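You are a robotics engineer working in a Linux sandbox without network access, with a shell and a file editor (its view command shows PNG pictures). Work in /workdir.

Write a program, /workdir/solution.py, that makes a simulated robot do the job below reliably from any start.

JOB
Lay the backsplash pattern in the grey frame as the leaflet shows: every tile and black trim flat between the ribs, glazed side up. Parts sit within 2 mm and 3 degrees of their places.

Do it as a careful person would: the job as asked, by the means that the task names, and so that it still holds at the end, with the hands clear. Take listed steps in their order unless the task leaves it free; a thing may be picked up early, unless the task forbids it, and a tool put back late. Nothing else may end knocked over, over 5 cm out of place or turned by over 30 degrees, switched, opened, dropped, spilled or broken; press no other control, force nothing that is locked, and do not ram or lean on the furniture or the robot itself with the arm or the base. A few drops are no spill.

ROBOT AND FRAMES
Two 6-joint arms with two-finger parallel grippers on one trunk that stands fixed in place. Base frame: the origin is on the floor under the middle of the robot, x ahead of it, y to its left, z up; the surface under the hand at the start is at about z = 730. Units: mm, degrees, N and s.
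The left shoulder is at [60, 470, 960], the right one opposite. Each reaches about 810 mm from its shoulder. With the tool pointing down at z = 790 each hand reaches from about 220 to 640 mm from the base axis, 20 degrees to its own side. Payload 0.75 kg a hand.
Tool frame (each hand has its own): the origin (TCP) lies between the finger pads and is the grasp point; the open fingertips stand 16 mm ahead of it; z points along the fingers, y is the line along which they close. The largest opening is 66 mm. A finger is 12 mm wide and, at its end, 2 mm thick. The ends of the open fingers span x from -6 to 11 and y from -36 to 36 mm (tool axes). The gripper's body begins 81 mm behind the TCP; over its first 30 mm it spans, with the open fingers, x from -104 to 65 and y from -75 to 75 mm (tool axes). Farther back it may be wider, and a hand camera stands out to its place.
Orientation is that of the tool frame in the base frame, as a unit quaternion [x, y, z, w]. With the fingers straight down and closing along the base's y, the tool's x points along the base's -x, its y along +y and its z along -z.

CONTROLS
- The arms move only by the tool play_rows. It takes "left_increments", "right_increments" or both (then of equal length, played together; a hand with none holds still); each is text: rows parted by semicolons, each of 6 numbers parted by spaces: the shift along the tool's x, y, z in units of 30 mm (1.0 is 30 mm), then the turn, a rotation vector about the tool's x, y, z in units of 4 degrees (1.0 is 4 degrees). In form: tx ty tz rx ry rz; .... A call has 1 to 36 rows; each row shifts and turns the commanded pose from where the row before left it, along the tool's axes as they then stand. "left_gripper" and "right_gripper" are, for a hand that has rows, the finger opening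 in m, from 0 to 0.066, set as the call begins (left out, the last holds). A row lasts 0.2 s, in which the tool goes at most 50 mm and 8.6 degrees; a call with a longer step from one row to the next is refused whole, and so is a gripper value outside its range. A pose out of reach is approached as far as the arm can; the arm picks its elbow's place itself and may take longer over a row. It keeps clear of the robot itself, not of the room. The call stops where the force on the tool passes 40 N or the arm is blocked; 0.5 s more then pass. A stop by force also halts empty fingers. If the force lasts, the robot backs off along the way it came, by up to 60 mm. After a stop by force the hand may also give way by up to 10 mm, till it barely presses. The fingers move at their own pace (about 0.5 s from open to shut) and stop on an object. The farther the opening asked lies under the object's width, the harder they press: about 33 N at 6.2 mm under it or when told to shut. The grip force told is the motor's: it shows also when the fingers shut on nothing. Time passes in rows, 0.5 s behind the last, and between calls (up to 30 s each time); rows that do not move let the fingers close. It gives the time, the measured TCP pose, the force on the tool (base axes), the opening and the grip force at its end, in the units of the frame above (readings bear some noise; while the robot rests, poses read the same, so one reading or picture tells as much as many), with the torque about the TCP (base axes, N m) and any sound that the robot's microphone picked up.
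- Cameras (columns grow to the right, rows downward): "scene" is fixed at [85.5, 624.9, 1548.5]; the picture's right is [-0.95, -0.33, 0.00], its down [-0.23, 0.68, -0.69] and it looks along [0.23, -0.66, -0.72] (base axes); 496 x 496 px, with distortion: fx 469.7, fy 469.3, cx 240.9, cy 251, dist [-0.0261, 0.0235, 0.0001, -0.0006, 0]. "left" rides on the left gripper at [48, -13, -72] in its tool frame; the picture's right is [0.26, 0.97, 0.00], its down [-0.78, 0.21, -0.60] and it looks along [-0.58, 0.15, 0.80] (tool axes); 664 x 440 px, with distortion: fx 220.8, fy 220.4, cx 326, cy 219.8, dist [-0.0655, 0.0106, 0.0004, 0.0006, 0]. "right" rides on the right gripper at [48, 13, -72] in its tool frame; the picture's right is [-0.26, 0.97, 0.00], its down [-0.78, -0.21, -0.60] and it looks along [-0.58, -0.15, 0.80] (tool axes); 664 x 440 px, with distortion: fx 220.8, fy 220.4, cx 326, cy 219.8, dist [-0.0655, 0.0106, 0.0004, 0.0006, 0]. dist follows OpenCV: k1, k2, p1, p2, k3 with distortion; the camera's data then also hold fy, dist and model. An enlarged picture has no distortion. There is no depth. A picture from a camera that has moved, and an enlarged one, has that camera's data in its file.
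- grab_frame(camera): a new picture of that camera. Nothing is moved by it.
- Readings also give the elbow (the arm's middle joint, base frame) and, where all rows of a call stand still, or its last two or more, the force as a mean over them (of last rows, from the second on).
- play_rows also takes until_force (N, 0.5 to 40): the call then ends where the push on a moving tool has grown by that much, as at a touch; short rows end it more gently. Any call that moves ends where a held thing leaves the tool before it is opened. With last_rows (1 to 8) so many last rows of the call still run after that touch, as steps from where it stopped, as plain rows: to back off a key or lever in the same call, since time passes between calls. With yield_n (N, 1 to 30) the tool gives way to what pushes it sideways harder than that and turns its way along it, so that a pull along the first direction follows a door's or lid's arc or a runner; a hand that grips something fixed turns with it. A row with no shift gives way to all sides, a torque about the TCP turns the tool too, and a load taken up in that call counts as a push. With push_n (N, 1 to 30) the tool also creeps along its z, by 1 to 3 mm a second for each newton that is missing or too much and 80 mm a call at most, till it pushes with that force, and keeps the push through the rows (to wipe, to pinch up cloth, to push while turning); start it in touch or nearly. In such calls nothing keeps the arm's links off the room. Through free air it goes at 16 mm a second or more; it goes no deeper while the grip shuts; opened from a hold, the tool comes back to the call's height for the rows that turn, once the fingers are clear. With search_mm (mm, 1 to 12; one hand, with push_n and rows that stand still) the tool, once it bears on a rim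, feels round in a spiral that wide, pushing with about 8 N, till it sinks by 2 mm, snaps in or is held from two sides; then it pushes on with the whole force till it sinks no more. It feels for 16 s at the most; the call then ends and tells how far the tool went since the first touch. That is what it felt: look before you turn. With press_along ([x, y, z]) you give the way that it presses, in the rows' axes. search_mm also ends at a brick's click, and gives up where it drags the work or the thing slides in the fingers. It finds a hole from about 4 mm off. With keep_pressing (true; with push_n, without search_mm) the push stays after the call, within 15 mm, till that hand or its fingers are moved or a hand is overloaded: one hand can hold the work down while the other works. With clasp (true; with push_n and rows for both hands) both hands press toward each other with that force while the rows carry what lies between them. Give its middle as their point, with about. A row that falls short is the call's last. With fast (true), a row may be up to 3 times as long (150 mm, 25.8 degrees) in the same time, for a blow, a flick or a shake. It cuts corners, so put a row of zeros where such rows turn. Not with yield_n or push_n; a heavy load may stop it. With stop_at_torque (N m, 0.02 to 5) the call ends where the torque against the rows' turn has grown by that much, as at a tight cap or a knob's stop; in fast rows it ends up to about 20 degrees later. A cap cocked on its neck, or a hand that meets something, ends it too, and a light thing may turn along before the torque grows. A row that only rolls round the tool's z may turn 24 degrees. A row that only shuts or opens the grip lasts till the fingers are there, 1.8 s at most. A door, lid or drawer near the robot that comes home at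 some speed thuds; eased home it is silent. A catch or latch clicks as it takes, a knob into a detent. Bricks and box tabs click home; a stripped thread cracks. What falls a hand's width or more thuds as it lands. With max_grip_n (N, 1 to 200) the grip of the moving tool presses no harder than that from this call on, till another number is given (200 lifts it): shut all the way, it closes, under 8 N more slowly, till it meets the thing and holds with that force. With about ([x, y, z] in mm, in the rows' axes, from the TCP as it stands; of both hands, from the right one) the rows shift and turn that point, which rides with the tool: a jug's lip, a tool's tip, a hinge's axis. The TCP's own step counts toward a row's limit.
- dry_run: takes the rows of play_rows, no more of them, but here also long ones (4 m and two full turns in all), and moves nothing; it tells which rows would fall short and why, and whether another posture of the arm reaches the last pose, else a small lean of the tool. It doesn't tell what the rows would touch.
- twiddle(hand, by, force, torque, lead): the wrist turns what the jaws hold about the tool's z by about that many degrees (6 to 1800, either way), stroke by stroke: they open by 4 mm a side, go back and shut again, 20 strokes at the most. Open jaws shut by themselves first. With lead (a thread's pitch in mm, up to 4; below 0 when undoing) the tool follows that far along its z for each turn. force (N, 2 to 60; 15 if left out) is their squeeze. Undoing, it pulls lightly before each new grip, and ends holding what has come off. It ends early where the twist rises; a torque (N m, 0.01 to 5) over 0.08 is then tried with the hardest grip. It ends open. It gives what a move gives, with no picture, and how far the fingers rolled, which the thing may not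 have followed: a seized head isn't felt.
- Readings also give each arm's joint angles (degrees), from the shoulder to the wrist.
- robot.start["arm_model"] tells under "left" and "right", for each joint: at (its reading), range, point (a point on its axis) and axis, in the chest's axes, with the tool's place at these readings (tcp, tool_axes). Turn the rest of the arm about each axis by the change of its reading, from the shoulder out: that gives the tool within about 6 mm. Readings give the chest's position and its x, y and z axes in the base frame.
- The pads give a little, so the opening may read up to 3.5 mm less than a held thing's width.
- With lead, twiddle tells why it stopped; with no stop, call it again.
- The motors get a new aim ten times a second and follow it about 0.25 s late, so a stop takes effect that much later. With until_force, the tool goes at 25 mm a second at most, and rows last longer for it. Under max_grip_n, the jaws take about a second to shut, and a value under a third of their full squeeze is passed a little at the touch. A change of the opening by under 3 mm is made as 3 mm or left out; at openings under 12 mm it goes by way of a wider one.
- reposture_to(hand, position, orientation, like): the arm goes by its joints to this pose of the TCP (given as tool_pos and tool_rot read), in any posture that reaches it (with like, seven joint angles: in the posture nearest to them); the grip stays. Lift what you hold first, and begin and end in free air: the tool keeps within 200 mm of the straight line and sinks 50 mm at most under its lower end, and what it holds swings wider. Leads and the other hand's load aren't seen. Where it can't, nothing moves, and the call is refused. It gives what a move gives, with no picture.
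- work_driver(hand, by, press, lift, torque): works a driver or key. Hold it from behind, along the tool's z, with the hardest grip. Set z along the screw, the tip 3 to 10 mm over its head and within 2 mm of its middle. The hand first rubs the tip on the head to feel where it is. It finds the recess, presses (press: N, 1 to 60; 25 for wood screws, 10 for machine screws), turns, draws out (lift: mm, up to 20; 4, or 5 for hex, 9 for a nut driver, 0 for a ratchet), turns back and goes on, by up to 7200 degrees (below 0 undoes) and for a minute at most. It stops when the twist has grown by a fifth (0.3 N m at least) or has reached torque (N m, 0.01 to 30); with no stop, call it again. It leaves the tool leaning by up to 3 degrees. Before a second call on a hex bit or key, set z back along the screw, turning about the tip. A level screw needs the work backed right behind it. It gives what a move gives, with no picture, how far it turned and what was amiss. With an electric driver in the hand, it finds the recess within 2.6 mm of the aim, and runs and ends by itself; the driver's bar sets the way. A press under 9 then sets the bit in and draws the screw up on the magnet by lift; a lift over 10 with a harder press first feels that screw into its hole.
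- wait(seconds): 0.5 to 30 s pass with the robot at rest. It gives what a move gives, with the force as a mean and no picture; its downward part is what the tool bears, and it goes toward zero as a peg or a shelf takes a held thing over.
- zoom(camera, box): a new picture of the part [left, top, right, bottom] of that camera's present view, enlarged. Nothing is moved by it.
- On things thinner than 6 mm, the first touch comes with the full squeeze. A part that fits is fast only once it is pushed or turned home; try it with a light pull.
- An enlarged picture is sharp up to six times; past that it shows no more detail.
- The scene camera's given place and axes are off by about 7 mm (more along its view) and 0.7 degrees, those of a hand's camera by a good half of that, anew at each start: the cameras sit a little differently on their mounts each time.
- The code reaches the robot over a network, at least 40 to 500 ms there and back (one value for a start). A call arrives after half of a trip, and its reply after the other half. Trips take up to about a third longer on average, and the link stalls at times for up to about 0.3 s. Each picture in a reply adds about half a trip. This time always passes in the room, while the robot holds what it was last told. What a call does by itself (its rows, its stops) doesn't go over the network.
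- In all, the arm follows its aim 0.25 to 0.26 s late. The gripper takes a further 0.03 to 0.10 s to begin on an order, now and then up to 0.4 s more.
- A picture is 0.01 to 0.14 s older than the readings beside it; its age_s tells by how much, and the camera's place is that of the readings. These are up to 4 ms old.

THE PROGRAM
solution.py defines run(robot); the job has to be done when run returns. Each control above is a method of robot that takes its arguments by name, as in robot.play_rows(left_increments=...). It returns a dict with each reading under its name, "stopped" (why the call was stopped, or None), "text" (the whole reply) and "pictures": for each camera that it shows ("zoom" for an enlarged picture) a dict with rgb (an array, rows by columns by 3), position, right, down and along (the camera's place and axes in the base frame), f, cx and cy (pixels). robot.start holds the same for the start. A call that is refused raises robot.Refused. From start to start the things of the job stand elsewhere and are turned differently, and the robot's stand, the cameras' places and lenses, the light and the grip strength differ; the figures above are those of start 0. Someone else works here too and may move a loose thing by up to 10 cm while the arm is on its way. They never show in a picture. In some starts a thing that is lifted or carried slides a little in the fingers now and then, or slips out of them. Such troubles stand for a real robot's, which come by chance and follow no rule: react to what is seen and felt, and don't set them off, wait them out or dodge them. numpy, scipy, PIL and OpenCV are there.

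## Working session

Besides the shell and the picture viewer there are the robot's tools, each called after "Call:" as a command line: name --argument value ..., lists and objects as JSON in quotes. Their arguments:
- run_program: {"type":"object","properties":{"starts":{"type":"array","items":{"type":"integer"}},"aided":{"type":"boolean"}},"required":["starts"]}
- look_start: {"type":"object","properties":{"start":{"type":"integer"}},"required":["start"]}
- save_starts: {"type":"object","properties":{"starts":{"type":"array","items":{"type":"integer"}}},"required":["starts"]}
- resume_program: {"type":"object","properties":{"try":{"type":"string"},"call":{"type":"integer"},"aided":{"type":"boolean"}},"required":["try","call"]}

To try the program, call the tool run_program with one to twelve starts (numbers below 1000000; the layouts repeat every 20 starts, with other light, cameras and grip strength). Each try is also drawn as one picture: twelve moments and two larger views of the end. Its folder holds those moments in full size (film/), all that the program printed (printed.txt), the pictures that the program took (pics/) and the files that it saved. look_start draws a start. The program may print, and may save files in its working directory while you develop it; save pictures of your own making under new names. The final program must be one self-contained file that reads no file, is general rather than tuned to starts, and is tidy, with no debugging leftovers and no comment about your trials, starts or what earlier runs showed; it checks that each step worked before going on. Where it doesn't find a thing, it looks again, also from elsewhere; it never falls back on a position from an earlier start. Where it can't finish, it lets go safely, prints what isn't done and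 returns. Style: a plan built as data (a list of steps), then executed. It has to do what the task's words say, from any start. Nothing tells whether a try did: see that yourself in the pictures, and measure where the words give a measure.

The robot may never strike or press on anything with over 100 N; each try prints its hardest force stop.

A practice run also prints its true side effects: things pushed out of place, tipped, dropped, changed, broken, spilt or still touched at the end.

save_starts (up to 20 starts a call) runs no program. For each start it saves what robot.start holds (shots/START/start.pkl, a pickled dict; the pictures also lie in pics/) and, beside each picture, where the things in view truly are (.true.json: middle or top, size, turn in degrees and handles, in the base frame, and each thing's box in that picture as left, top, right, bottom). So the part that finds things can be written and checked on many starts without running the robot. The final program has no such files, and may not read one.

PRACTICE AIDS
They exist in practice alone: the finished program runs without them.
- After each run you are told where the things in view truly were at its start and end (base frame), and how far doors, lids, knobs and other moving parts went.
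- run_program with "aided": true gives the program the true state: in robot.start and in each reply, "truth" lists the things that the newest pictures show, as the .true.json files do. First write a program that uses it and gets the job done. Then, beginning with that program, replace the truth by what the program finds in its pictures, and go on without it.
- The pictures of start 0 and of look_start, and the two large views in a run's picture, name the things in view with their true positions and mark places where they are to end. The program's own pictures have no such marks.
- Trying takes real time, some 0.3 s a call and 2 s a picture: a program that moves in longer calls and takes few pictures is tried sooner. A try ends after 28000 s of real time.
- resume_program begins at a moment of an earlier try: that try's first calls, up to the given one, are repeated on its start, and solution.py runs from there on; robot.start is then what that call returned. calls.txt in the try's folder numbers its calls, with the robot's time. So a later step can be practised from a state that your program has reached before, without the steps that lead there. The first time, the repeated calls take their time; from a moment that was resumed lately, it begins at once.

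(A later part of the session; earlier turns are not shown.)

```bash
cd /workdir/dev; cat src/00_head* src/10_geom* src/15_job* src/20_arm*
```

```text
"""Lays the leaflet's backsplash pattern in the grey frame, with two arms and their hand cameras.

Units are mm and degrees. Poses are 4 x 4 matrices, in the base frame unless their name says otherwise.
"""
import itertools
from collections import Counter
from dataclasses import dataclass, replace
from functools import cached_property

import cv2
import numpy as np
from numpy.linalg import inv, norm
from scipy.ndimage import gaussian_filter1d
from scipy.spatial.transform import Rotation


# ---------------------------------------------------------------- geometry

def motion(x=0.0, y=0.0, z=0.0, rx=0.0, ry=0.0, rz=0.0):
    """The pose with this shift and this rotation vector."""
    pose = np.eye(4)
    pose[:3, :3] = cv2.Rodrigues(np.radians([rx, ry, rz]))[0]
    pose[:3, 3] = x, y, z
    return pose


def twist(pose):
    """The shift and the rotation vector of a pose."""
    return np.r_[pose[:3, 3], Rotation.from_matrix(pose[:3, :3]).as_rotvec(degrees=True)]


def apply(pose, points):
    return np.asarray(points, float) @ pose[:3, :3].T + pose[:3, 3]


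def shifted(pose, shift):
    result = pose.copy()
    result[:3, 3] += shift
    return result


def raised(pose, height):
    return shifted(pose, (0, 0, height))


def wrap(angle, period=360):
    return (angle + period / 2) % period - period / 2


def heading(pose):
    return np.degrees(np.arctan2(pose[1, 0], pose[0, 0]))


def tilt(pose):
    return np.degrees(np.arccos(min(1.0, abs(pose[2, 2]))))


def first(items):
    return items[0]


def spread(*deviations):
    """A covariance with these standard deviations."""
    return np.diag(np.square(np.array(deviations, float)))


def box_corners(xs, ys, zs):
    return np.array(list(itertools.product(xs, ys, zs)), float)


def sample_lines(lines, step, margin):
    """Evenly spaced points on line segments, and the segments' directions there."""
    points, directions = [], []
    for start, end in np.array(lines, float):
        length = norm(end - start)
        along = (end - start) / length
        for distance in np.linspace(margin, length - margin, max(2, int((length - 2 * margin) / step) + 1)):
            points.append(start + along * distance)
            directions.append(along)
    return np.array(points), np.array(directions)


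def rectangle(length, width, z=0.0):
    """The sides of a centred rectangle, anticlockwise from above."""
    corners = [(sx * length / 2, sy * width / 2, z) for sx, sy in ((1, -1), (1, 1), (-1, 1), (-1, -1))]
    return list(zip(corners, corners[1:] + corners[:1]))


# ---------------------------------------------------------------- the job

BOARD_Z, FLOOR_Z = 742.0, 754.0
RIB_HEIGHT, GRID, PLAY = 5.0, 48.0, 1.25
FRAME_SIZE, OUTER_RIBS = (242.0, 338.0), (226.0, 322.0)
SIZES = {"square": (45.0, 45.0, 12.0), "long": (93.0, 45.0, 12.0),
         "short trim": (189.0, 14.0, 22.0), "long trim": (319.0, 14.0, 22.0)}
# For each glaze: the mix of red, green, blue and colourfulness in which it stands out, and the limits that tell it
# from the others. These are logarithms, against the frame's grey: red over blue, green over both, and lightness.
GLAZES = {"blue": ((-0.8, -0.2, 1.0, 0.0), ((-9, -0.38), (-0.3, 0.12), (-9, 9))),
          "green": ((-0.8, 1.0, -0.2, 0.0), ((-0.6, 0.25), (0.16, 9), (-9, 9))),
          "yellow": ((0.4, 0.6, -1.0, 0.0), ((0.5, 9), (0.16, 9), (-9, 9))),
          "white": ((0.1, 0.2, 0.2, -0.5), ((-0.3, 0.19), (-0.12, 0.12), (0.12, 9))),
          "black": ((-0.15, -0.15, -0.1, -1.0), ((-0.4, 0.2), (-0.15, 0.13), (-9, -0.5)))}


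@dataclass(frozen=True)
class Place:
    """Where a part belongs: its middle and heading in the frame (x away from the robot, y to its left)."""
    name: str
    colour: str
    shape: str
    x: float
    y: float
    yaw: float = 0.0

    @property
    def kind(self):
        return self.colour, self.shape

    @property
    def pose(self):
        return motion(self.x, self.y, SIZES[self.shape][2], rz=self.yaw)


def tile_place(colour, rows, columns):
    """Rows count from the frame's far side, columns from its left."""
    shape = "square" if len(rows) == len(columns) else "long"
    return Place(f"{colour} {shape} tile at row {rows[0] + 1}, column {columns[0] + 1}", colour, shape,
                 (1.5 - np.mean(rows)) * GRID, (2.5 - np.mean(columns)) * GRID, 90.0 * (len(columns) - 1))


# The leaflet's steps. Within a step the order leaves every tile one free side for a finger.
LEAFLET = [
    [tile_place(colour, (0,), (column,))
     for column, colour in enumerate(("blue", "white", "blue", "blue", "white", "blue"))],
    [tile_place("green", (1, 2), (2,)), tile_place("white", (1,), (0, 1)), tile_place("yellow", (2,), (1,)),
     tile_place("green", (2, 3), (0,)), tile_place("white", (3,), (1, 2))],
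    [tile_place("white", (1,), (3, 4)), tile_place("green", (2, 3), (3,)), tile_place("yellow", (2,), (4,)),
     tile_place("green", (1, 2), (5,)), tile_place("white", (3,), (4, 5))],
    [Place("left trim", "black", "short trim", 0.0, 152.5), Place("right trim", "black", "short trim", 0.0, -152.5),
     Place("far trim", "black", "long trim", 104.5, 0.0, 90.0),
     Place("near trim", "black", "long trim", -104.5, 0.0, 90.0)],
]

PLACES = list(itertools.chain(*LEAFLET))

# ---------------------------------------------------------------- the arms

SIDES = {"left": 1, "right": -1}
ELBOW_OFFSET, UPPER_ARM, FOREARM, HAND = 59.55, 300.0, 300.0, 199.7
DOWN = np.diag([-1.0, 1.0, -1.0, 1.0])
FULL_OPENING = 66.0
# How far the command leads each joint (friction and sag), turning backward and forward.
JOINT_LEAD = np.array([[-0.15, -1.6, -0.3, -0.1, -0.5, -0.35], [0.15, 0.35, 0.5, 0.4, 0.1, 0.35]])


def shoulder(side):
    return np.array([60.0, 470.0 * SIDES[side], 960.0])


def forward(side, joints):
    """The tool's pose at these joint angles."""
    waist, lift, elbow, roll, bend, spin = joints
    return (motion(*shoulder(side), rz=waist) @ motion(ry=lift) @ motion(ELBOW_OFFSET, 0, UPPER_ARM, ry=elbow)
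            @ motion(z=FOREARM, rz=roll) @ motion(ry=bend) @ motion(rz=spin) @ motion(z=HAND))


def inverse(side, pose):
    """The joint angles for a tool pose; out of reach they give a stretched arm."""
    wrist = pose[:3, 3] - HAND * pose[:3, 2] - shoulder(side)
    upper, crank = np.hypot(ELBOW_OFFSET, UPPER_ARM), np.arctan2(ELBOW_OFFSET, UPPER_ARM)
    fold = np.arccos(np.clip((wrist @ wrist - upper ** 2 - FOREARM ** 2) / (2 * upper * FOREARM), -1, 1))
    lift = (np.arctan2(norm(wrist[:2]), wrist[2]) - crank
            - np.arctan2(FOREARM * np.sin(fold), upper + FOREARM * np.cos(fold)))
    waist, lift, elbow = np.degrees([np.arctan2(wrist[1], wrist[0]), lift, crank + fold])
    rest = (motion(rz=waist) @ motion(ry=lift + elbow))[:3, :3].T @ pose[:3, :3]
    return np.r_[waist, lift, elbow, np.degrees([np.arctan2(rest[1, 2], rest[0, 2]), np.arccos(min(1.0, rest[2, 2])),
                                                 np.arctan2(rest[2, 1], -rest[2, 0])])]


def tool_pose(position, yaw=0.0, lean=0.0):
    """The tool pointing down, turned by yaw, with the wrist leaning toward the camera's side."""
    return motion(*position, rz=yaw) @ DOWN @ motion(ry=-lean)


def parking(side):
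    return tool_pose((340, 440 * SIDES[side], 930))


def reading(reply, side):
    pose = motion(*reply[side + "_tool_pos"])
    pose[:3, :3] = Rotation.from_quat(reply[side + "_tool_rot"]).as_matrix()
    return pose


class Arm:
    """One arm. It takes true poses and allows for the joints' offsets, sag and friction."""

    def __init__(self, robot, side):
        self.robot, self.side = robot, side
        self.offsets = np.zeros(6)
        self.mount_error = np.zeros(6)
        self.grey = None
        self.leads = JOINT_LEAD.copy()
        self.turning = np.zeros(6, int)
        self.command, self.command_known = reading(robot.start, side), True
        self.read(robot.start)

    def read(self, reply):
        self.joints = inverse(self.side, reading(reply, self.side))
        self.opening = reply[self.side + "_opening"]

    @property
    def pose(self):
        return forward(self.side, self.joints + self.offsets)

    @property
    def lead(self):
        return inverse(self.side, self.command) - self.joints

    def joints_for(self, pose):
        return inverse(self.side, pose) - self.offsets

    def wrist_room(self, pose):
        """How many degrees the wrist is bent beyond the straight line where it would flip over."""
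        roll, bend = self.joints_for(pose)[3:5]
        return bend * (np.cos(np.radians(roll)) + 0.7 * abs(np.sin(np.radians(roll)))) - 12

    def reaches(self, pose, margin=0.0):
        _, lift, elbow, _, bend, spin = self.joints_for(pose)
        return (lift < 69.5 - margin and 18 + 3 * margin < elbow < 165 and bend < 122 - margin and abs(spin) < 165
                and self.wrist_room(pose) > 0)

    def line(self, start, goal, step):
        """Poses on a straight line. The hand turns the way that keeps its wrist off the stop, and does not flip it."""
        def chart(pose):
            axis = np.cross(pose[:3, 2], (0, 0, 1))
            lean = axis / max(norm(axis), 1e-9) * tilt(pose)
            yaw, bearing = heading(motion(0, 0, 0, *-lean) @ pose @ DOWN), inverse(self.side, pose)[0]
            return np.r_[pose[:3, 3], bearing + wrap(yaw - bearing), apply(motion(rz=-yaw), lean)[:2]]

        first, last = chart(start), chart(goal)
        count = int(max(norm((last - first)[:3]) / step, norm((last - first)[3:]) / 6.5)) + 1
        poses = [motion(*point[:3], rz=point[3]) @ motion(rx=point[4], ry=point[5]) @ DOWN
                 for point in np.linspace(first, last, count + 1)[1:]]
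        for pose in poses[:-1]:
            upright = -min(0.0, self.wrist_room(pose))
            sideways = motion(rz=inverse(self.side, pose)[0])[:3, 1]
            pose[:3, :3] = motion(0, 0, 0, *sideways * upright)[:3, :3] @ pose[:3, :3]
            pose[2, 3] += 0.7 * upright
        return poses

    def play(self, commands, opening=None, **options):
        """Sends the command through these poses (as the motors read them); returns why it stopped, if it did."""
        rows = []
        for command in commands:
            whole = twist(inv(self.command) @ command)
            count = int(max(norm(whole[:3]) / 48, norm(whole[3:]) / 8.4)) + 1
            for left in range(count, 0, -1):
                step = twist(inv(self.command) @ command) / left
                self.command = self.command @ motion(*step)
                rows.append(" ".join(f"{value:.5f}" for value in step / (30, 30, 30, 4, 4, 4)))
        if opening is not None:
            options[self.side + "_gripper"] = float(np.clip(opening, 0, FULL_OPENING)) / 1000
        for first in range(0, len(rows), 36):
            options[self.side + "_increments"] = ";".join(rows[first:first + 36])
            reply = self.robot.play_rows(**options)
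            self.read(reply)
            if reply["stopped"]:
                self.command, self.command_known = forward(self.side, self.joints + self.leads.mean(0)), False
                return reply["stopped"]
        return None

    def move(self, *waypoints, step=32.0, free=True, **options):
        """Moves through true poses. In free air it also learns how far each joint trails."""
        start, joints, lead, commands = self.pose, self.joints, self.lead, []
        for goal in waypoints:
            for pose in self.line(start, goal, step):
                change = self.joints_for(pose) - joints
                moving = np.abs(change) > 0.03
                self.turning = np.where(moving, change > 0, self.turning)
                lead = np.where(moving, self.leads[self.turning, range(6)], lead)
                joints = np.where(moving, joints + change, joints)
                commands.append(forward(self.side, joints + lead))
            start = goal
        moved = np.abs(joints - self.joints) > 0.03
        stopped = self.play(commands, **options)
        if free and not stopped:
            known = self.leads[self.turning, range(6)]
            self.leads[self.turning, range(6)] += 0.6 * moved * np.clip(self.lead - known, -1, 1)
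        return stopped

    def settle(self, goal, tolerance, tries=4, **options):
        """Moves until the fingertips are within the tolerance (level, vertical, angle) of the goal."""
        for _ in range(tries):
            if self.is_at(goal, tolerance):
                return True
            self.move(goal, **options)
        return self.is_at(goal, tolerance)

    def is_at(self, goal, tolerance):
        miss = apply(goal, TIP) - apply(self.pose, TIP)
        angle = norm(twist(inv(self.pose) @ goal)[3:])
        return bool(np.all(np.array([norm(miss[:2]), abs(miss[2]), angle]) <= tolerance))

    def reposture(self, goal):
        """Goes to a pose by the joints, after which the command is known exactly."""
        joints = self.joints_for(goal)
        self.command, self.command_known = forward(self.side, joints), True
        self.read(self.robot.reposture_to(
            hand=self.side, position=self.command[:3, 3].tolist(),
            orientation=Rotation.from_matrix(self.command[:3, :3]).as_quat().tolist(),
            like=np.insert(joints * ((-1, 1, 1, -1, 1, -1) if self.side == "left" else 1), 2, 0).tolist()))

    def grip(self, opening, **options):
        return self.play([self.command], opening, **options)
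```

```bash
cd /workdir/dev; cat src/30_view* src/40_world*
```

```text
# ---------------------------------------------------------------- pictures

# A finger, in the tool frame, with y counted from its pad: the tip's corners and the edges that start there.
TIP_NEAR, TIP_OUTER, TIP_FAR = np.array([[7.79, 0, 17.39], [7.67, 1.58, 17.78], [-2.06, -0.15, 17.04]])
EDGE_OUTER, EDGE_FAR = np.array([[0.195, 0.442, -1], [-0.368, 0.102, -1]])
TIP = np.array([2.9, 0.0, 17.3])
FINGER_BULK = [
    np.array([TIP_NEAR, TIP_OUTER, TIP_FAR, TIP_OUTER + 66 * EDGE_OUTER, TIP_FAR + 75 * EDGE_FAR, (20, 5, -49)]),
    np.array([(x, y, z) for x, z in ((21, -41), (27, -46), (30, -53), (30, -80), (-20, -80), (-20, -52))
              for y in (4, 28)] + [(30, 45, -80), (-33, 45, -80)], float)]


def camera_mount(side):
    """The hand camera's nominal pose in the tool frame."""
    sign = SIDES[side]
    along, right = np.array([-0.5767, 0.1525 * sign, 0.8026]), np.array([0.2556 * sign, 0.9668, 0.0])
    return axes_pose((48.3, -12.8 * sign, -72.2), right, np.cross(along, right), along)


def axes_pose(position, *axes):
    pose = motion(*position)
    pose[:3, :3] = Rotation.from_matrix(np.transpose(axes)).as_matrix()
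    return pose


def on_finger(points, sign, opening):
    return (np.asarray(points) + (0, opening / 2, 0)) * (1, sign, 1)


def colour_planes(shades):
    red, green, blue = np.moveaxis(shades, -1, 0)
    return np.stack([red - blue, green - (red + blue) / 2, (red + green + blue) / 3], -1)


class View:
    """A hand camera's picture, freed of distortion, with the arm's state at that moment."""

    def __init__(self, arm, picture):
        self.arm, self.opening = arm, arm.opening
        given = axes_pose(picture["position"], picture["right"], picture["down"], picture["along"])
        self.joints = inverse(arm.side, given @ inv(camera_mount(arm.side)))
        self.focal, self.centre = picture["f"], np.array([picture["cx"], picture["cy"]])
        rgb = picture["rgb"].astype(np.float32)
        self.outside = np.ones(rgb.shape[:2], np.uint8)
        self.outside[3:-3, 3:-3] = 0
        if "dist" in picture:
            lens = np.array([[self.focal, 0, self.centre[0]], [0, picture["fy"], self.centre[1]], [0, 0, 1]])
            self.centre = self.centre + 30
            ideal = np.array([[self.focal, 0, self.centre[0]], [0, self.focal, self.centre[1]], [0, 0, 1]])
            maps = cv2.initUndistortRectifyMap(lens, np.array(picture["dist"]), None, ideal,
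                                               (rgb.shape[1] + 60, rgb.shape[0] + 60), cv2.CV_32FC1)
            rgb = cv2.remap(rgb, *maps, cv2.INTER_CUBIC, borderMode=cv2.BORDER_REPLICATE).clip(0, 255)
            self.outside = cv2.remap(self.outside, *maps, cv2.INTER_NEAREST, borderValue=1)
        self.rgb = rgb
        self.shades = np.log(rgb + 5)
        self.light = self.shades.mean(2)
        self.glazes = {}

    @property
    def from_tool(self):
        return inv(camera_mount(self.arm.side)) @ motion(*self.arm.mount_error)

    @property
    def from_base(self):
        return self.from_tool @ inv(forward(self.arm.side, self.joints + self.arm.offsets))

    def project(self, points):
        return points[..., :2] / np.maximum(points[..., 2:], 1.0) * self.focal + self.centre

    def at(self, image, pixels):
        rows = np.clip(pixels[..., 1] + 0.5, 0, image.shape[0] - 1).astype(int)
        return image[rows, np.clip(pixels[..., 0] + 0.5, 0, image.shape[1] - 1).astype(int)]

    @cached_property
    def hues(self):
        return colour_planes(blurred(self.shades, 0.8) - np.float32(np.log(self.arm.grey + 5)))

    def glaze(self, colour):
        """Two planes: one in which this glaze stands out, and how like the glaze each pixel is."""
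        if colour not in self.glazes:
            mix, limits = map(np.float32, GLAZES[colour])
            inside = np.minimum(self.hues - limits[:, 0], limits[:, 1] - self.hues) / np.float32((0.1, 0.06, 0.15))
            balanced = self.rgb * np.float32(140 / self.arm.grey)
            red, green, blue = cv2.split(balanced)
            colourfulness = np.maximum(np.maximum(red, green), blue) - np.minimum(np.minimum(red, green), blue)
            self.glazes[colour] = np.dstack([balanced @ mix[:3] + colourfulness * mix[3],
                                             np.clip(0.5 + np.minimum.reduce(cv2.split(inside)) / 2, 0, 1)])
        return self.glazes[colour]

    def covered(self, solids=(), margin=2):
        """The pixels that show the fingers or one of these convex solids (corners in the camera's frame)."""
        fingers = [apply(self.from_tool, on_finger(bulk, sign, self.opening))
                   for bulk in FINGER_BULK for sign in (1, -1)]
        mask = np.zeros_like(self.outside)
        for corners in fingers + list(solids):
            front, back = corners[corners[:, 2] > 5], corners[corners[:, 2] <= 5]
            cuts = [a + (b - a) * (a[2] - 5) / (a[2] - b[2]) for a in front for b in back]
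            if len(front):
                outline = cv2.convexHull(np.round(self.project(np.array([*front, *cuts]))).astype(np.int32))
                cv2.fillConvexPoly(mask, outline, 1)
        mask[int(self.centre[1] + 0.7 * self.focal):] = 1
        return (cv2.dilate(mask, np.ones((2 * margin + 1,) * 2, np.uint8)) | self.outside) > 0

    def profiles(self, image, pixels, normals, reach):
        """The image along each normal, in half pixels, averaged a little along the edge."""
        across = np.arange(-2 * reach, 2 * reach + 1)[:, None, None] / 2
        along = np.array([-1.5, 0, 1.5])[:, None]
        grid = pixels[:, None, None] + across * normals[:, None, None] + along * (normals[:, None, None, ::-1] * (-1, 1))
        grid = grid.astype(np.float32).reshape(len(pixels), -1, 2)
        values = cv2.remap(image, grid, None, cv2.INTER_CUBIC, borderMode=cv2.BORDER_REPLICATE)
        return values.reshape(len(pixels), -1, 3, *image.shape[2:]).mean(2)


@dataclass
class Edges:
    """Points on a model's edges, how such an edge shows in a picture, and how far the real ones may lie off."""
    points: np.ndarray
    directions: np.ndarray
    image: np.ndarray
    response: callable
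    hidden: np.ndarray
    slop: float = 0.0

    def find(self, view, pose, reach):
        """The visible points' count, and for those found: the points, their pixels and the edges' normals."""
        seen = apply(pose, self.points)
        pixels = view.project(seen)
        tangents = view.project(apply(pose, self.points + 0.1 * self.directions)) - pixels
        normals = tangents[:, ::-1] * (-1, 1) / (norm(tangents, axis=1)[:, None] + 1e-12)
        visible = (seen[:, 2] > 15) & (norm(seen, axis=1) < 2.3 * view.focal) & ~view.at(self.hidden, pixels)
        points, pixels, normals = self.points[visible], pixels[visible], normals[visible]
        if not len(points):
            return 0, points, pixels, normals
        strength = self.response(view.profiles(self.image, pixels, normals, reach + 3))[:, 6:-6]
        best = np.clip(strength.argmax(1), 1, strength.shape[1] - 2)
        before, peak, after = (strength[np.arange(len(best)), best + k] for k in (-1, 0, 1))
        offset = (best + 0.5 * (before - after) / np.minimum(before - 2 * peak + after, -1e-9)) / 2 - reach
        found = (peak > 1) & (peak >= before) & (peak >= after)
        return len(points), points[found], (pixels + offset[:, None] * normals)[found], normals[found]


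def ridge_response(profiles):
    return -gaussian_filter1d(profiles - profiles.mean(1, keepdims=True), 1.6, axis=1, order=2) * 170


def falling_response(level):
    """The response to a drop by about this much, going outward."""
    return lambda profiles: -gaussian_filter1d(profiles, 1.6, axis=1, order=1) * 6 / level


@dataclass
class Fit:
    """A model's pose in the camera's frame, what the picture tells about it, and how many edge points agree."""
    pose: np.ndarray
    information: np.ndarray
    agreeing: int
    visible: int

    @property
    def support(self):
        return self.agreeing / max(self.visible, 1)


def fit_edges(view, pose, prior, edge_sets, reaches, expected=None):
    """Adjusts a model's pose to its edges. The prior is a covariance about the expected pose, in the model's frame."""
    expected = pose if expected is None else expected
    stiffness = inv(prior)
    for reach in reaches:
        counts, *marks = zip(*(edges.find(view, pose, reach) for edges in edge_sets))
        slops = np.repeat([edges.slop for edges in edge_sets], [len(points) for points in marks[0]])
        points, pixels, normals = map(np.vstack, marks)
        for _ in range(4):
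            seen = apply(pose, points)
            noise = np.hypot(1, 2 * slops * view.focal / seen[:, 2])
            misses = ((view.project(seen) - pixels) * normals).sum(1)
            slopes = np.c_[normals, -(normals * seen[:, :2]).sum(1) / seen[:, 2]] * (view.focal / seen[:, 2:])
            slopes = slopes @ pose[:3, :3]
            jacobian = np.c_[slopes, np.radians(np.cross(points, slopes))]
            weighted = jacobian.T * (2 / (noise ** 2 + (6 * misses / reach) ** 2))
            information = weighted @ jacobian
            pull = weighted @ misses + stiffness @ twist(inv(expected) @ pose)
            pose = pose @ motion(*-np.linalg.solve(information + stiffness, pull))
    return Fit(pose, information, int((np.abs(misses) < noise * min(1.5, 0.5 * reaches[-1])).sum()), sum(counts))


def search(view, pose, prior, stages, seed=0, count=1500):
    """Random search, ever narrower, for the pose that puts each stage's weighted points on its image's high values."""
    random, root, best = np.random.default_rng(seed), np.linalg.cholesky(prior), np.zeros((1, 6))
    for width, terms in stages:
        trials = best[random.integers(len(best), size=count)] + random.normal(size=(count, 6)) @ root.T * width
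        turns = Rotation.from_rotvec(trials[:, 3:], degrees=True).as_matrix()
        scores = 0
        for image, points, weights in terms:
            placed = points @ turns.transpose(0, 2, 1) + trials[:, None, :3]
            scores = scores + (view.at(image, view.project(apply(pose, placed))) * weights).sum(1)
        best = trials[np.argsort(-scores)[:20]]
    return pose @ motion(*best[0])


def blurred(image, sigma):
    return cv2.GaussianBlur(image.astype(np.float32), (0, 0), sigma)


def locate_fingers(view):
    """The tool frame as the camera truly sees it, from the outlines of the dark fingers."""
    outline = [TIP_OUTER + 28 * EDGE_OUTER, TIP_OUTER, TIP_NEAR, TIP_FAR, TIP_FAR + 30 * EDGE_FAR]
    lines = []
    for sign in (1, -1):
        corners = on_finger(outline, sign, view.opening)[::sign]
        lines += zip(corners, corners[1:])
    points, directions = sample_lines(lines, 1.0, 0.6)
    outward = np.cross(directions, apply(inv(view.from_tool), np.zeros(3)) - points)
    outward /= norm(outward, axis=1)[:, None]
    dark = -np.tanh(3 * (view.light - np.log(90.0))) * (1 - view.outside)
    pairs, weights = np.vstack([points - outward, points + outward])[::3], np.repeat([1, -1], len(points))[::3]
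    scale = view.focal / 220
    stages = [(width, [(blurred(dark, blur * scale), pairs, weights)]) for width, blur in ((1, 3), (0.4, 2), (0.15, 1))]
    prior = spread(5, 4, 5, 0.4, 0.4, 0.4)
    nominal = inv(camera_mount(view.arm.side))
    edges = Edges(points, directions, -view.rgb.mean(2), falling_response(20), view.outside > 0)
    return fit_edges(view, search(view, nominal, prior, stages), prior, [edges], (6, 4, 3, 3), nominal)


# ---------------------------------------------------------------- the frame and the parts

def rib_lines():
    """The ribs' crests in the frame, in pieces one grid step long, and the four outer ribs."""
    pieces = set()
    for place in itertools.chain(*LEAFLET[:3]):
        length, width, _ = SIZES[place.shape]
        for start, end in rectangle(length + 3, width + 3):
            ends = apply(place.pose, np.linspace(start, end, 1 + round(norm(np.subtract(end, start)) / GRID)))
            ends = [(round(x), round(y), RIB_HEIGHT) for x, y, _ in ends]
            pieces.update(tuple(sorted(pair)) for pair in zip(ends, ends[1:]))
    return sorted(pieces) + rectangle(*OUTER_RIBS, RIB_HEIGHT)


RIB_POINTS, RIB_DIRECTIONS = sample_lines(rib_lines(), 4.0, 3.0)


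def over_frame(frame, points):
    return np.all(np.abs(apply(inv(frame), points)[..., :2]) < np.divide(FRAME_SIZE, 2), axis=-1)


def rough_frame(view, pose, prior, hidden, seed):
    """Finds the frame roughly: bluer than the board round it, and with dark grooves along its ribs."""
    warmth = colour_planes(view.shades)[..., 0]
    cool, warm = np.percentile(warmth[~hidden], (8, 60))
    coolness = np.tanh(((cool + warm) / 2 - warmth) * 8) * ~hidden
    inner, outer = (sample_lines(rectangle(FRAME_SIZE[0] + grow, FRAME_SIZE[1] + grow, z), 16, 4)[0]
                    for grow, z in ((-14, 0), (24, BOARD_Z - FLOOR_Z)))
    groove_points = RIB_POINTS[::3] - (0, 0, 3)
    middle = groove_points[::4]
    rim = (np.vstack([inner, middle, outer]), np.repeat([0.02, 0.01, -0.03], [len(inner), len(middle), len(outer)]))
    near_fingers = cv2.dilate(hidden.astype(np.uint8), np.ones((7, 7), np.uint8)) > 0
    stages = []
    for width, blur, share in ((1, 4, 0.3), (0.5, 4, 0.5), (0.25, 3, 1), (0.12, 2, 1), (0.06, 1.5, 1), (0.03, 1.2, 1)):
        grooves = np.clip(blurred(view.light, 2.5 * blur) - blurred(view.light, blur), -0.04, 0.04) * ~near_fingers
        stages.append((width, [(blurred(coolness, blur), *rim), (grooves, groove_points, share)]))
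    return search(view, pose, prior, stages, seed)


class Calibration:
    """A Kalman filter over the frame's pose and both arms' joint offsets and camera mounts."""

    def __init__(self, arms):
        self.arms = arms
        self.frame_state = np.array([480.0, 20.0, FLOOR_Z, 0.0])
        self.covariance = spread(70, 70, 2, 5, *([2.0] * 6 + [0.3] * 6) * 2)

    @property
    def frame(self):
        return motion(*self.frame_state[:3], rz=self.frame_state[3])

    def adjust(self, change):
        self.frame_state += change[:4]
        for arm, part in zip(self.arms.values(), change[4:].reshape(2, 12)):
            arm.offsets += part[:6]
            arm.mount_error += part[6:]

    def loosen(self, shift, turn):
        """Allows that the frame has moved by about this much."""
        self.covariance[:4, :4] += spread(shift, shift, 0, turn)

    def predict(self, view):
        """The frame's pose in the camera, and its derivative by the filter's state."""
        pose, columns = view.from_base @ self.frame, []
        for change in np.eye(len(self.covariance)) * 0.01:
            self.adjust(change)
            columns.append(twist(inv(pose) @ view.from_base @ self.frame) / 0.01)
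            self.adjust(-change)
        return pose, np.transpose(columns)

    def expect(self, view):
        pose, slopes = self.predict(view)
        return pose, slopes @ self.covariance @ slopes.T + spread(0.5, 0.5, 0.5, 0.1, 0.1, 0.1)

    def update(self, view, fit):
        noise = inv(fit.information + 1e-4 * np.eye(6)) * 4 + spread(0.3, 0.3, 0.3, 0.07, 0.07, 0.07)
        total = np.zeros(len(self.covariance))
        for _ in range(3):
            pose, slopes = self.predict(view)
            gain = self.covariance @ slopes.T @ inv(slopes @ self.covariance @ slopes.T + noise)
            change = gain @ (twist(inv(pose) @ fit.pose) + slopes @ total) - total
            self.adjust(change)
            total += change
        self.covariance -= gain @ slopes @ self.covariance
        self.covariance = (self.covariance + self.covariance.T) / 2 + spread(0, 0, 0, 0, *([0.02] * 6 + [0] * 6) * 2)


def fit_frame(view, pose, prior, hidden, more_edges=()):
    """Fits the ribs; where the frame's place is uncertain, it is searched for first."""
    edge_sets = [Edges(RIB_POINTS, RIB_DIRECTIONS, view.light, ridge_response, hidden), *more_edges]
    fits = [fit_edges(view, pose, prior, edge_sets, (6, 4, 3, 2, 2))]
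    wider = prior + spread(3, 3, 2, 0.5, 0.5, 0.7)
    for seed in range(4):
        if fits[-1].support > 0.75:
            break
        start = rough_frame(view, pose, wider, hidden, seed)
        fits.append(fit_edges(view, start, wider, edge_sets, (4, 3, 2, 2), pose))
    return max(fits, key=lambda fit: fit.agreeing)
```

```bash
cd /workdir/dev; cat src/45_parts* src/50_plan*
```

```text
@dataclass(eq=False)
class Part:
    """A tile or trim. Its pose has the origin in the middle of the glazed face and x along the long side."""
    colour: str
    shape: str
    pose: np.ndarray
    place: Place = None

    @property
    def kind(self):
        return self.colour, self.shape

    @property
    def size(self):
        return np.array(SIZES[self.shape])

    @property
    def is_trim(self):
        return "trim" in self.shape

    @property
    def turns(self):
        """The turns after which it looks the same."""
        return (0, 90, 180, 270) if self.shape == "square" else (0, 180)

    def contains(self, points, grow=0.0):
        inside = apply(inv(self.pose), points) + (0, 0, self.size[2] / 2)
        return np.all(np.abs(inside) < self.size / 2 + grow, axis=-1)

    def overlaps(self, other):
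        return norm((self.pose - other.pose)[:2, 3]) < (25 if self.is_trim or other.is_trim else 35)

    def blocks(self, eye, points):
        """Which of the points it hides from the eye."""
        start, ends = (apply(inv(self.pose), p) + (0, 0, self.size[2] / 2) for p in (eye, points))
        half = self.size / 2 + (2.0, 2.0, 0.3)
        crossings = (np.array([-half, half])[:, None] - start) / (ends - start + 1e-9)
        return crossings.min(0).max(1) < np.minimum(crossings.max(0).min(1), 1.0)

    def corners(self, grow=0.0):
        length, width = self.size[:2] / 2 + grow
        return box_corners((-length, length), (-width, width), (0, -self.size[2]))

    def error(self, seat):
        """Its pose in that of a seat, with whichever turn of the seat is nearest."""
        return min((inv(seat @ motion(rz=turn)) @ self.pose for turn in self.turns), key=lambda pose: abs(heading(pose)))


GLAZE_DEPTH, GLAZE_RADIUS, GLAZE_INSET = 2.7, 1.5, 0.1


def glaze_outline(part, eye):
    """Points on the outline of the rounded glaze as seen from this point, and the outline's directions."""
    points, directions = sample_lines(rectangle(*part.size[:2]), 2.0, 2.5)
    outward, up = np.cross(directions, (0, 0, 1)), np.array([0.0, 0.0, 1.0])
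    centres = points - GLAZE_RADIUS * (outward + up)
    across = np.cross(directions, eye - centres)
    across /= norm(across, axis=1)[:, None]
    facing = (((eye - points) * outward).sum(1) > 0)[:, None]
    return np.where(facing, points - GLAZE_DEPTH * up - GLAZE_INSET * outward,
                    centres + GLAZE_RADIUS * across), directions


def glaze_response(profiles):
    """A drop in contrast with the glaze just inside it and, preferably, none outside."""
    contrast, likeness = np.moveaxis(profiles, -1, 0)
    inside = np.max([np.roll(likeness, k, axis=1) for k in (3, 4, 5, 6)], 0)
    outside = np.min([np.roll(likeness, -k, axis=1) for k in (3, 4, 5, 6)], 0)
    return -gaussian_filter1d(contrast, 1.6, axis=1, order=1) * inside * (1 - 0.5 * outside)


def part_edges(view, part, pose, hidden, others=(), into=np.eye(4)):
    """The outline of a part at about this pose in the camera, as edges of a model in which it has the pose into."""
    points, directions = glaze_outline(part, inv(pose)[:3, 3])
    camera = inv(view.from_base)
    in_base, shown = apply(camera @ pose, points), np.ones(len(points), bool)
    for other in others:
        if other is not part:
            shown &= ~other.blocks(camera[:3, 3], in_base)
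    return Edges(apply(into, points[shown]), directions[shown] @ into[:3, :3].T, view.glaze(part.colour),
                 glaze_response, hidden)


def fit_part(view, part, pose, prior, others=()):
    """The part's pose in the camera, from a guess with this covariance."""
    hidden, eye = view.covered(), inv(pose)[:3, 3]
    points, directions = (values[::2] for values in glaze_outline(part, eye))
    outward = np.cross(directions, eye - points) * 2.5 / view.focal
    glaze = (view.glaze(part.colour)[..., 1] - 0.5) * ~hidden
    rim = np.vstack([points - outward, points + outward]), np.repeat([1.0, -0.8], len(points))
    stages = [(width, [(blurred(glaze, blur), *rim)]) for width, blur in ((1, 5), (0.5, 3), (0.25, 2), (0.1, 1.5))]
    fits = []
    for start, first_reaches in ((pose, (5, 4)), (search(view, pose, prior, stages, count=400), (10, 6))):
        for reaches in (first_reaches, (4, 3, 2)):
            fit = fit_edges(view, start, prior, [part_edges(view, part, start, hidden, others)], reaches, pose)
            start = fit.pose
        fits.append(fit)
    return max(fits, key=lambda fit: fit.agreeing)


def find_parts(view, frame, laid):
    """The loose parts that lie wholly in this picture."""
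    camera, parts = inv(view.from_base), []
    hidden = view.covered()
    fringe = cv2.dilate(hidden.astype(np.uint8), np.ones((5, 5), np.uint8)) > 0
    for colour in GLAZES:
        known = view.covered([apply(view.from_base @ part.pose, part.corners()) for part in laid if part.colour == colour])
        mask = ((view.glaze(colour)[..., 1] > 0.5) & ~known).astype(np.uint8)
        mask = cv2.morphologyEx(mask, cv2.MORPH_OPEN, np.ones((3, 3), np.uint8))
        for contour in cv2.findContours(mask, cv2.RETR_LIST, cv2.CHAIN_APPROX_NONE)[0]:
            pixels = contour[:, 0].astype(float)
            rays = np.c_[(pixels - view.centre) / view.focal, np.ones(len(pixels))] @ camera[:3, :3].T
            if len(pixels) < 40 or view.at(fringe, pixels).any() or rays[:, 2].max() > -0.4:
                continue
            for shape, size in SIZES.items():
                if ("trim" in shape) != (colour == "black"):
                    continue
                for base in (BOARD_Z, frame[2, 3] + RIB_HEIGHT + 2):
                    spots = camera[:2, 3] + rays[:, :2] * (base + size[2] - camera[2, 3]) / rays[:, 2:]
                    middle, sides, yaw = cv2.minAreaRect(spots.astype(np.float32))
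                    on_frame = over_frame(frame, (*middle, base))
                    if not on_frame:
                        break
                if sides[0] < sides[1]:
                    sides, yaw = sides[::-1], yaw + 90
                if np.all(np.abs(np.subtract(sides, size[:2])) < 6 + 0.14 * np.array(size[:2])):
                    part = Part(colour, shape, motion(*middle, base + size[2], rz=yaw))
                    prior = spread(5, 5, 4, 4, 4, 3) if on_frame else spread(4, 4, 0.5, 0.3, 0.3, 3)
                    fit = fit_part(view, part, view.from_base @ part.pose, prior)
                    part.pose = camera @ fit.pose
                    if fit.support > 0.5:
                        parts.append(part)
    return parts



# ---------------------------------------------------------------- choosing grips

HAND_BULK = np.vstack([box_corners((-100, 65), (-75, 75), (-81, -111)), box_corners((-45, 45), (-95, 95), (-115,)),
                       box_corners((-50, 50), (-50, 50), (-HAND,))])
HAND_UNDERSIDE = box_corners((-104, 0, 65), (-75, -35, 0, 35, 75), (-81,))
FINGER_OUTSIDE = np.array([corner + height * np.array(edge) for height in (0, 6, 14)
                           for corner, edge in ((TIP_OUTER, EDGE_OUTER), (TIP_FAR + (0, 1.7, 0), (-0.37, 0.44, -1)))])
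KNUCKLE = box_corners((-20, 30), (26,), (-55,))
# The robot keeps its hands in front of its chest, and their low parts in front of its base.
CHEST_FRONT, BASE_FRONT, BASE_TOP = 125.0, 183.0, 840.0
PICK_HOVER, LAY_HOVER = 32.0, 16.0
LEANS = (0, 8, 16, 22, 27, 31, 35, 38)
HANDOVER_COST, RETRY_COST = 40.0, 25.0


def both_fingers(points, opening):
    return np.vstack([on_finger(points, sign, opening) for sign in (1, -1)])


def clear_of_trunk(arm, pose, opening=FULL_OPENING, margin=0.0):
    as_read = forward(arm.side, arm.joints_for(pose))
    low = apply(as_read, np.vstack([both_fingers(np.vstack([KNUCKLE, FINGER_OUTSIDE]), opening), HAND_UNDERSIDE]))
    return (apply(as_read, HAND_BULK)[:, 0].min() > CHEST_FRONT + margin
            and not np.any((low[:, 0] < BASE_FRONT + margin) & (low[:, 2] < BASE_TOP)))


def viewpoint(arm, target, distance, yaw=0.0):
    """A pose within reach from which the camera sees the target in the clear part of its picture."""
    aim = camera_mount(arm.side)[:3, 3] + distance * np.array([-0.2, 0.0, 0.98])
    bearing = np.degrees(np.arctan2(*(target - shoulder(arm.side))[1::-1]))
    options = [(abs(lean) + 25 * swing, tool_pose(target, yaw + swing * wrap(bearing - yaw), lean) @ motion(*-aim))
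               for lean in range(-20, 55, 5) for swing in (0, 0.25, 0.5, 0.75, 1)]
    poses = [pose for _, pose in sorted(options, key=lambda option: option[0])]
    return next((pose for pose in poses if arm.reaches(pose, 4) and clear_of_trunk(arm, pose, margin=30)), None)


@dataclass(frozen=True)
class Grip:
    """A pinch across a part's width: the tool's lean along the part and its roll across it, how far off the middle
    it is, and how much wider than the part the fingers come down."""
    lean: float
    offset: float
    roll: float = 0.0
    room: float = 14.0

    @property
    def cost(self):
        return self.lean + 0.25 * abs(self.offset) + 2 * abs(self.roll) + 5 * (14 - self.room)

    def tool_in_part(self, part):
        pose = motion(rx=self.roll) @ tool_pose((0, 0, 0), lean=self.lean)
        (x, y, _), lowest = apply(pose, TIP), apply(pose, [TIP_NEAR, TIP_FAR])[:, 2].min()
        return shifted(pose, (self.offset - x, -y, -lowest - (7.5 if part.is_trim else 5.0)))


def grips(part):
    """The grips with which a part can be laid."""
    offsets = {"short trim": (0, -45), "long trim": (0, -55, -110)}.get(part.shape, (0,))
    return sorted((Grip(lean, offset) for lean in LEANS for offset in offsets), key=lambda grip: grip.cost)


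def cramped_grips(part):
    """Grips for fetching a part that lies close to the robot or to other parts."""
    rolls = (0, 10, -10, 15, -15, 20, -20, 26, -26) if part.is_trim else (0,)
    offsets = (0, 25, -25) if part.shape == "long" else (0,)
    return [Grip(lean, offset, roll, 8.0) for lean in (0, 16, 27) for offset in offsets for roll in rolls]


@dataclass
class Entry:
    """How a part enters its place: tipped, one corner first, and then drawn into that corner of the ribs."""
    seat: np.ndarray
    toward: np.ndarray
    roll: float
    pitch: float
    slack: np.ndarray

    @property
    def direction(self):
        """Toward which corner of the frame the part is drawn."""
        return tuple(np.round(self.seat[:2, :2] @ self.toward))

    def corner(self, part):
        return part.size * (*self.toward / 2, -1)

    def pose(self, part, gap):
        """The part's pose in the frame with its low corner this far from home: along, across and above."""
        corner = self.corner(part)
        return (self.seat @ motion(*corner + np.multiply(gap, (*-self.toward, 1)), -self.toward[1] * self.roll,
                                   self.toward[0] * self.pitch) @ motion(*-corner))


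@dataclass
class Step:
    """One arm takes a part, turned so in its grip, and lays it by an entry or puts it down at a rest."""
    cost: float
    arm: Arm
    part: Part
    grip: Grip
    turn: float
    entry: Entry = None
    rest: np.ndarray = None


class Planner:
    """Chooses arms and grips that are within reach and clear of everything, for the parts as they lie."""

    def __init__(self, arms, frame, parts, failures):
        self.arms, self.frame, self.parts, self.failures = list(arms.values()), frame, parts, failures

    def others(self, part):
        return [other for other in self.parts if other is not part]

    def fits(self, arm, pose, hover, part, room=None):
        opening = part.size[1] + (room or 14)
        if not (arm.reaches(pose, 1) and arm.reaches(raised(pose, hover), 0.5) and clear_of_trunk(arm, pose, opening)):
            return False
        body = apply(pose, HAND_UNDERSIDE)
        fingers = apply(pose, np.vstack([both_fingers(FINGER_OUTSIDE, width) for width in (part.size[1], opening)]))
        return body[:, 2].min() > self.frame[2, 3] + RIB_HEIGHT + 8 and not any(
            other.contains(body, 8).any() or room and other.contains(fingers, 1.0).any() for other in self.others(part))

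    def pick_turn(self, arm, part, pose, grip):
        """The best turn for taking the part at this pose with this grip, or None."""
        tools = {turn: pose @ motion(rz=turn) @ grip.tool_in_part(part) for turn in part.turns}
        turns = sorted(tools, key=lambda turn: abs(arm.joints_for(tools[turn])[5]))
        return next((turn for turn in turns if self.fits(arm, tools[turn], PICK_HOVER, part, grip.room)), None)

    def grip_cost(self, arm, grip):
        return grip.cost + RETRY_COST * self.failures[arm.side, grip]

    def entries(self, part, place):
        """The ways into a place, with their costs."""
        length, width, height = part.size
        laid = [other for other in self.others(part) if other.place]
        for turn, end, side in itertools.product(part.turns, (1, -1), (1, -1)):
            seat, toward = place.pose @ motion(rz=turn), np.array([end, side])

            def taken(xs, ys):
                spots = apply(self.frame @ seat, box_corners(xs, ys, (6 - height,)))
                return any(other.contains(spots).any() for other in laid)

            low_side, high_side = (taken((-length / 4, length / 4), (sign * (width / 2 + 8),)) for sign in (side, -side))
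            high_end = taken((-end * (length / 2 + 8),), (0,))
            along = 1.5 if high_end else 3.5
            if not part.is_trim:
                for roll in (10, 13, 17, 21)[high_side:]:
                    yield (1.5 * (roll - 10) + 15 * high_end + 60 * low_side,
                           Entry(seat, toward, roll, np.degrees(3.8 / length), np.array([along, 3.0 - high_side])))
            elif seat[:2, 1] @ seat[:2, 3] * side < 0:
                for roll in (12, 15, 18, 22):
                    yield (2 * (roll - 12) + 10 * high_end + 6 * (end < 0),
                           Entry(seat, toward, roll, np.degrees(3.0 / length), np.array([along, 3.5])))

    def ways_in(self, arm, part, place):
        """For each grip with which this arm can lay the part: the cost, the grip and the best entry."""
        entries = sorted(((cost + RETRY_COST * self.failures[arm.side, entry.direction], entry)
                          for cost, entry in self.entries(part, place)), key=first)
        ways = []
        for grip in grips(part):
            options = []
            for cost, entry in entries:
                tool = self.frame @ entry.pose(part, (*entry.slack, 0)) @ grip.tool_in_part(part)
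                if (not options or cost < options[0][0]) and self.fits(arm, tool, LAY_HOVER + 20, part):
                    _, lift, elbow, _, _, spin = arm.joints_for(tool)
                    strain = abs(spin) / 15 + max(0.0, 40 - elbow) / 2 + max(0.0, lift - 66) * 2
                    options = sorted(options + [(cost + strain, entry)], key=first)
            if options:
                ways.append((options[0][0] + self.grip_cost(arm, grip), grip, options[0][1]))
        return sorted(ways, key=first)

    def rests(self, part, arms):
        """Poses in which the part lies firm and level: farther out on the board, or on the ribs and laid tiles."""
        others = self.others(part)
        tops = [apply(other.pose, sample_lines(rectangle(*other.size[:2] - 6), 6.0, 0.0)[0]) for other in others]
        support = np.vstack([apply(self.frame, RIB_POINTS), *tops])
        outline = sample_lines(rectangle(*part.size[:2] + 24, -part.size[2]), 8.0, 0.0)[0]
        obstacles = [other for other in others if other.is_trim or not other.place]
        for shift in (40, 30, 20) if part.pose[2, 3] < BOARD_Z + part.size[2] + 5 else ():
            pose = shifted(part.pose, (shift, 0, 0))
            border = apply(pose, outline)
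            if not over_frame(self.frame, border).any() and not any(other.contains(border, 3).any() for other in others):
                yield pose
        yaws = (0, 90) if part.is_trim else range(0, 90 if part.shape == "square" else 180, 15)
        spots = [self.frame @ motion(x, y, rz=yaw) for x in range(-84, 61, 12) for y in range(-120, 121, 12) for yaw in yaws]
        for spot in sorted(spots, key=lambda spot: max(norm(spot[:2, 3] - shoulder(arm.side)[:2]) for arm in arms)):
            below = apply(inv(spot), support)
            margins = (np.abs(below[:, :2]) - part.size[:2] / 2).max(1)
            height = below[margins < 12, 2].max(initial=0.0)
            firm = below[(margins < -2) & (below[:, 2] > height - 2), :2].astype(np.float32)
            if len(firm) > 2 and cv2.pointPolygonTest(cv2.convexHull(firm), (0.0, 0.0), True) > min(8, part.size[1] / 4):
                pose = raised(spot, height + part.size[2])
                if not any(other.contains(apply(pose, outline), 3).any() for other in obstacles):
                    yield pose

    def handover(self, giver, taker, candidates, ways):
        """The step, if there is one, that puts one of these parts where the taker can grip it in one of its ways."""
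        picks = [(self.grip_cost(giver, grip), grip, part, turn)
                 for part in candidates for grip in grips(part) + cramped_grips(part)
                 for turn in [self.pick_turn(giver, part, part.pose, grip)] if turn is not None]
        if not picks:
            return []
        part, best = min(picks, key=first)[2], []
        for count, rest in enumerate(self.rests(part, (giver, taker))):
            if count > (60 if best else 300):
                break
            onward = next((cost for cost, grip, _ in ways if self.pick_turn(taker, part, rest, grip) is not None), np.inf)
            for cost, grip, picked, turn in sorted(picks, key=first):
                if HANDOVER_COST + cost + onward >= (best[0].cost if best else np.inf):
                    break
                rest_turn = self.pick_turn(giver, part, rest, grip) if picked is part else None
                if rest_turn is not None:
                    best = [Step(HANDOVER_COST + cost + onward, giver, part, grip, turn, rest=rest @ motion(rz=rest_turn))]
        return best

    def next_step(self, candidates, place):
        """The best step toward filling a place with one of these parts, or None."""
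        ways = {arm: self.ways_in(arm, candidates[0], place) for arm in self.arms}
        steps = [Step(cost + norm((part.pose - self.frame)[:2, 3]) / 100, arm, part, grip, turn, entry)
                 for arm in self.arms for cost, grip, entry in ways[arm] for part in candidates
                 for turn in [self.pick_turn(arm, part, part.pose, grip)] if turn is not None]
        for taker, giver in itertools.product(self.arms, self.arms):
            if ways[taker] and all(ways[taker][0][0] + HANDOVER_COST < step.cost for step in steps):
                steps += self.handover(giver, taker, candidates, ways[taker][:3])
        return min(steps, key=lambda step: step.cost, default=None)
```

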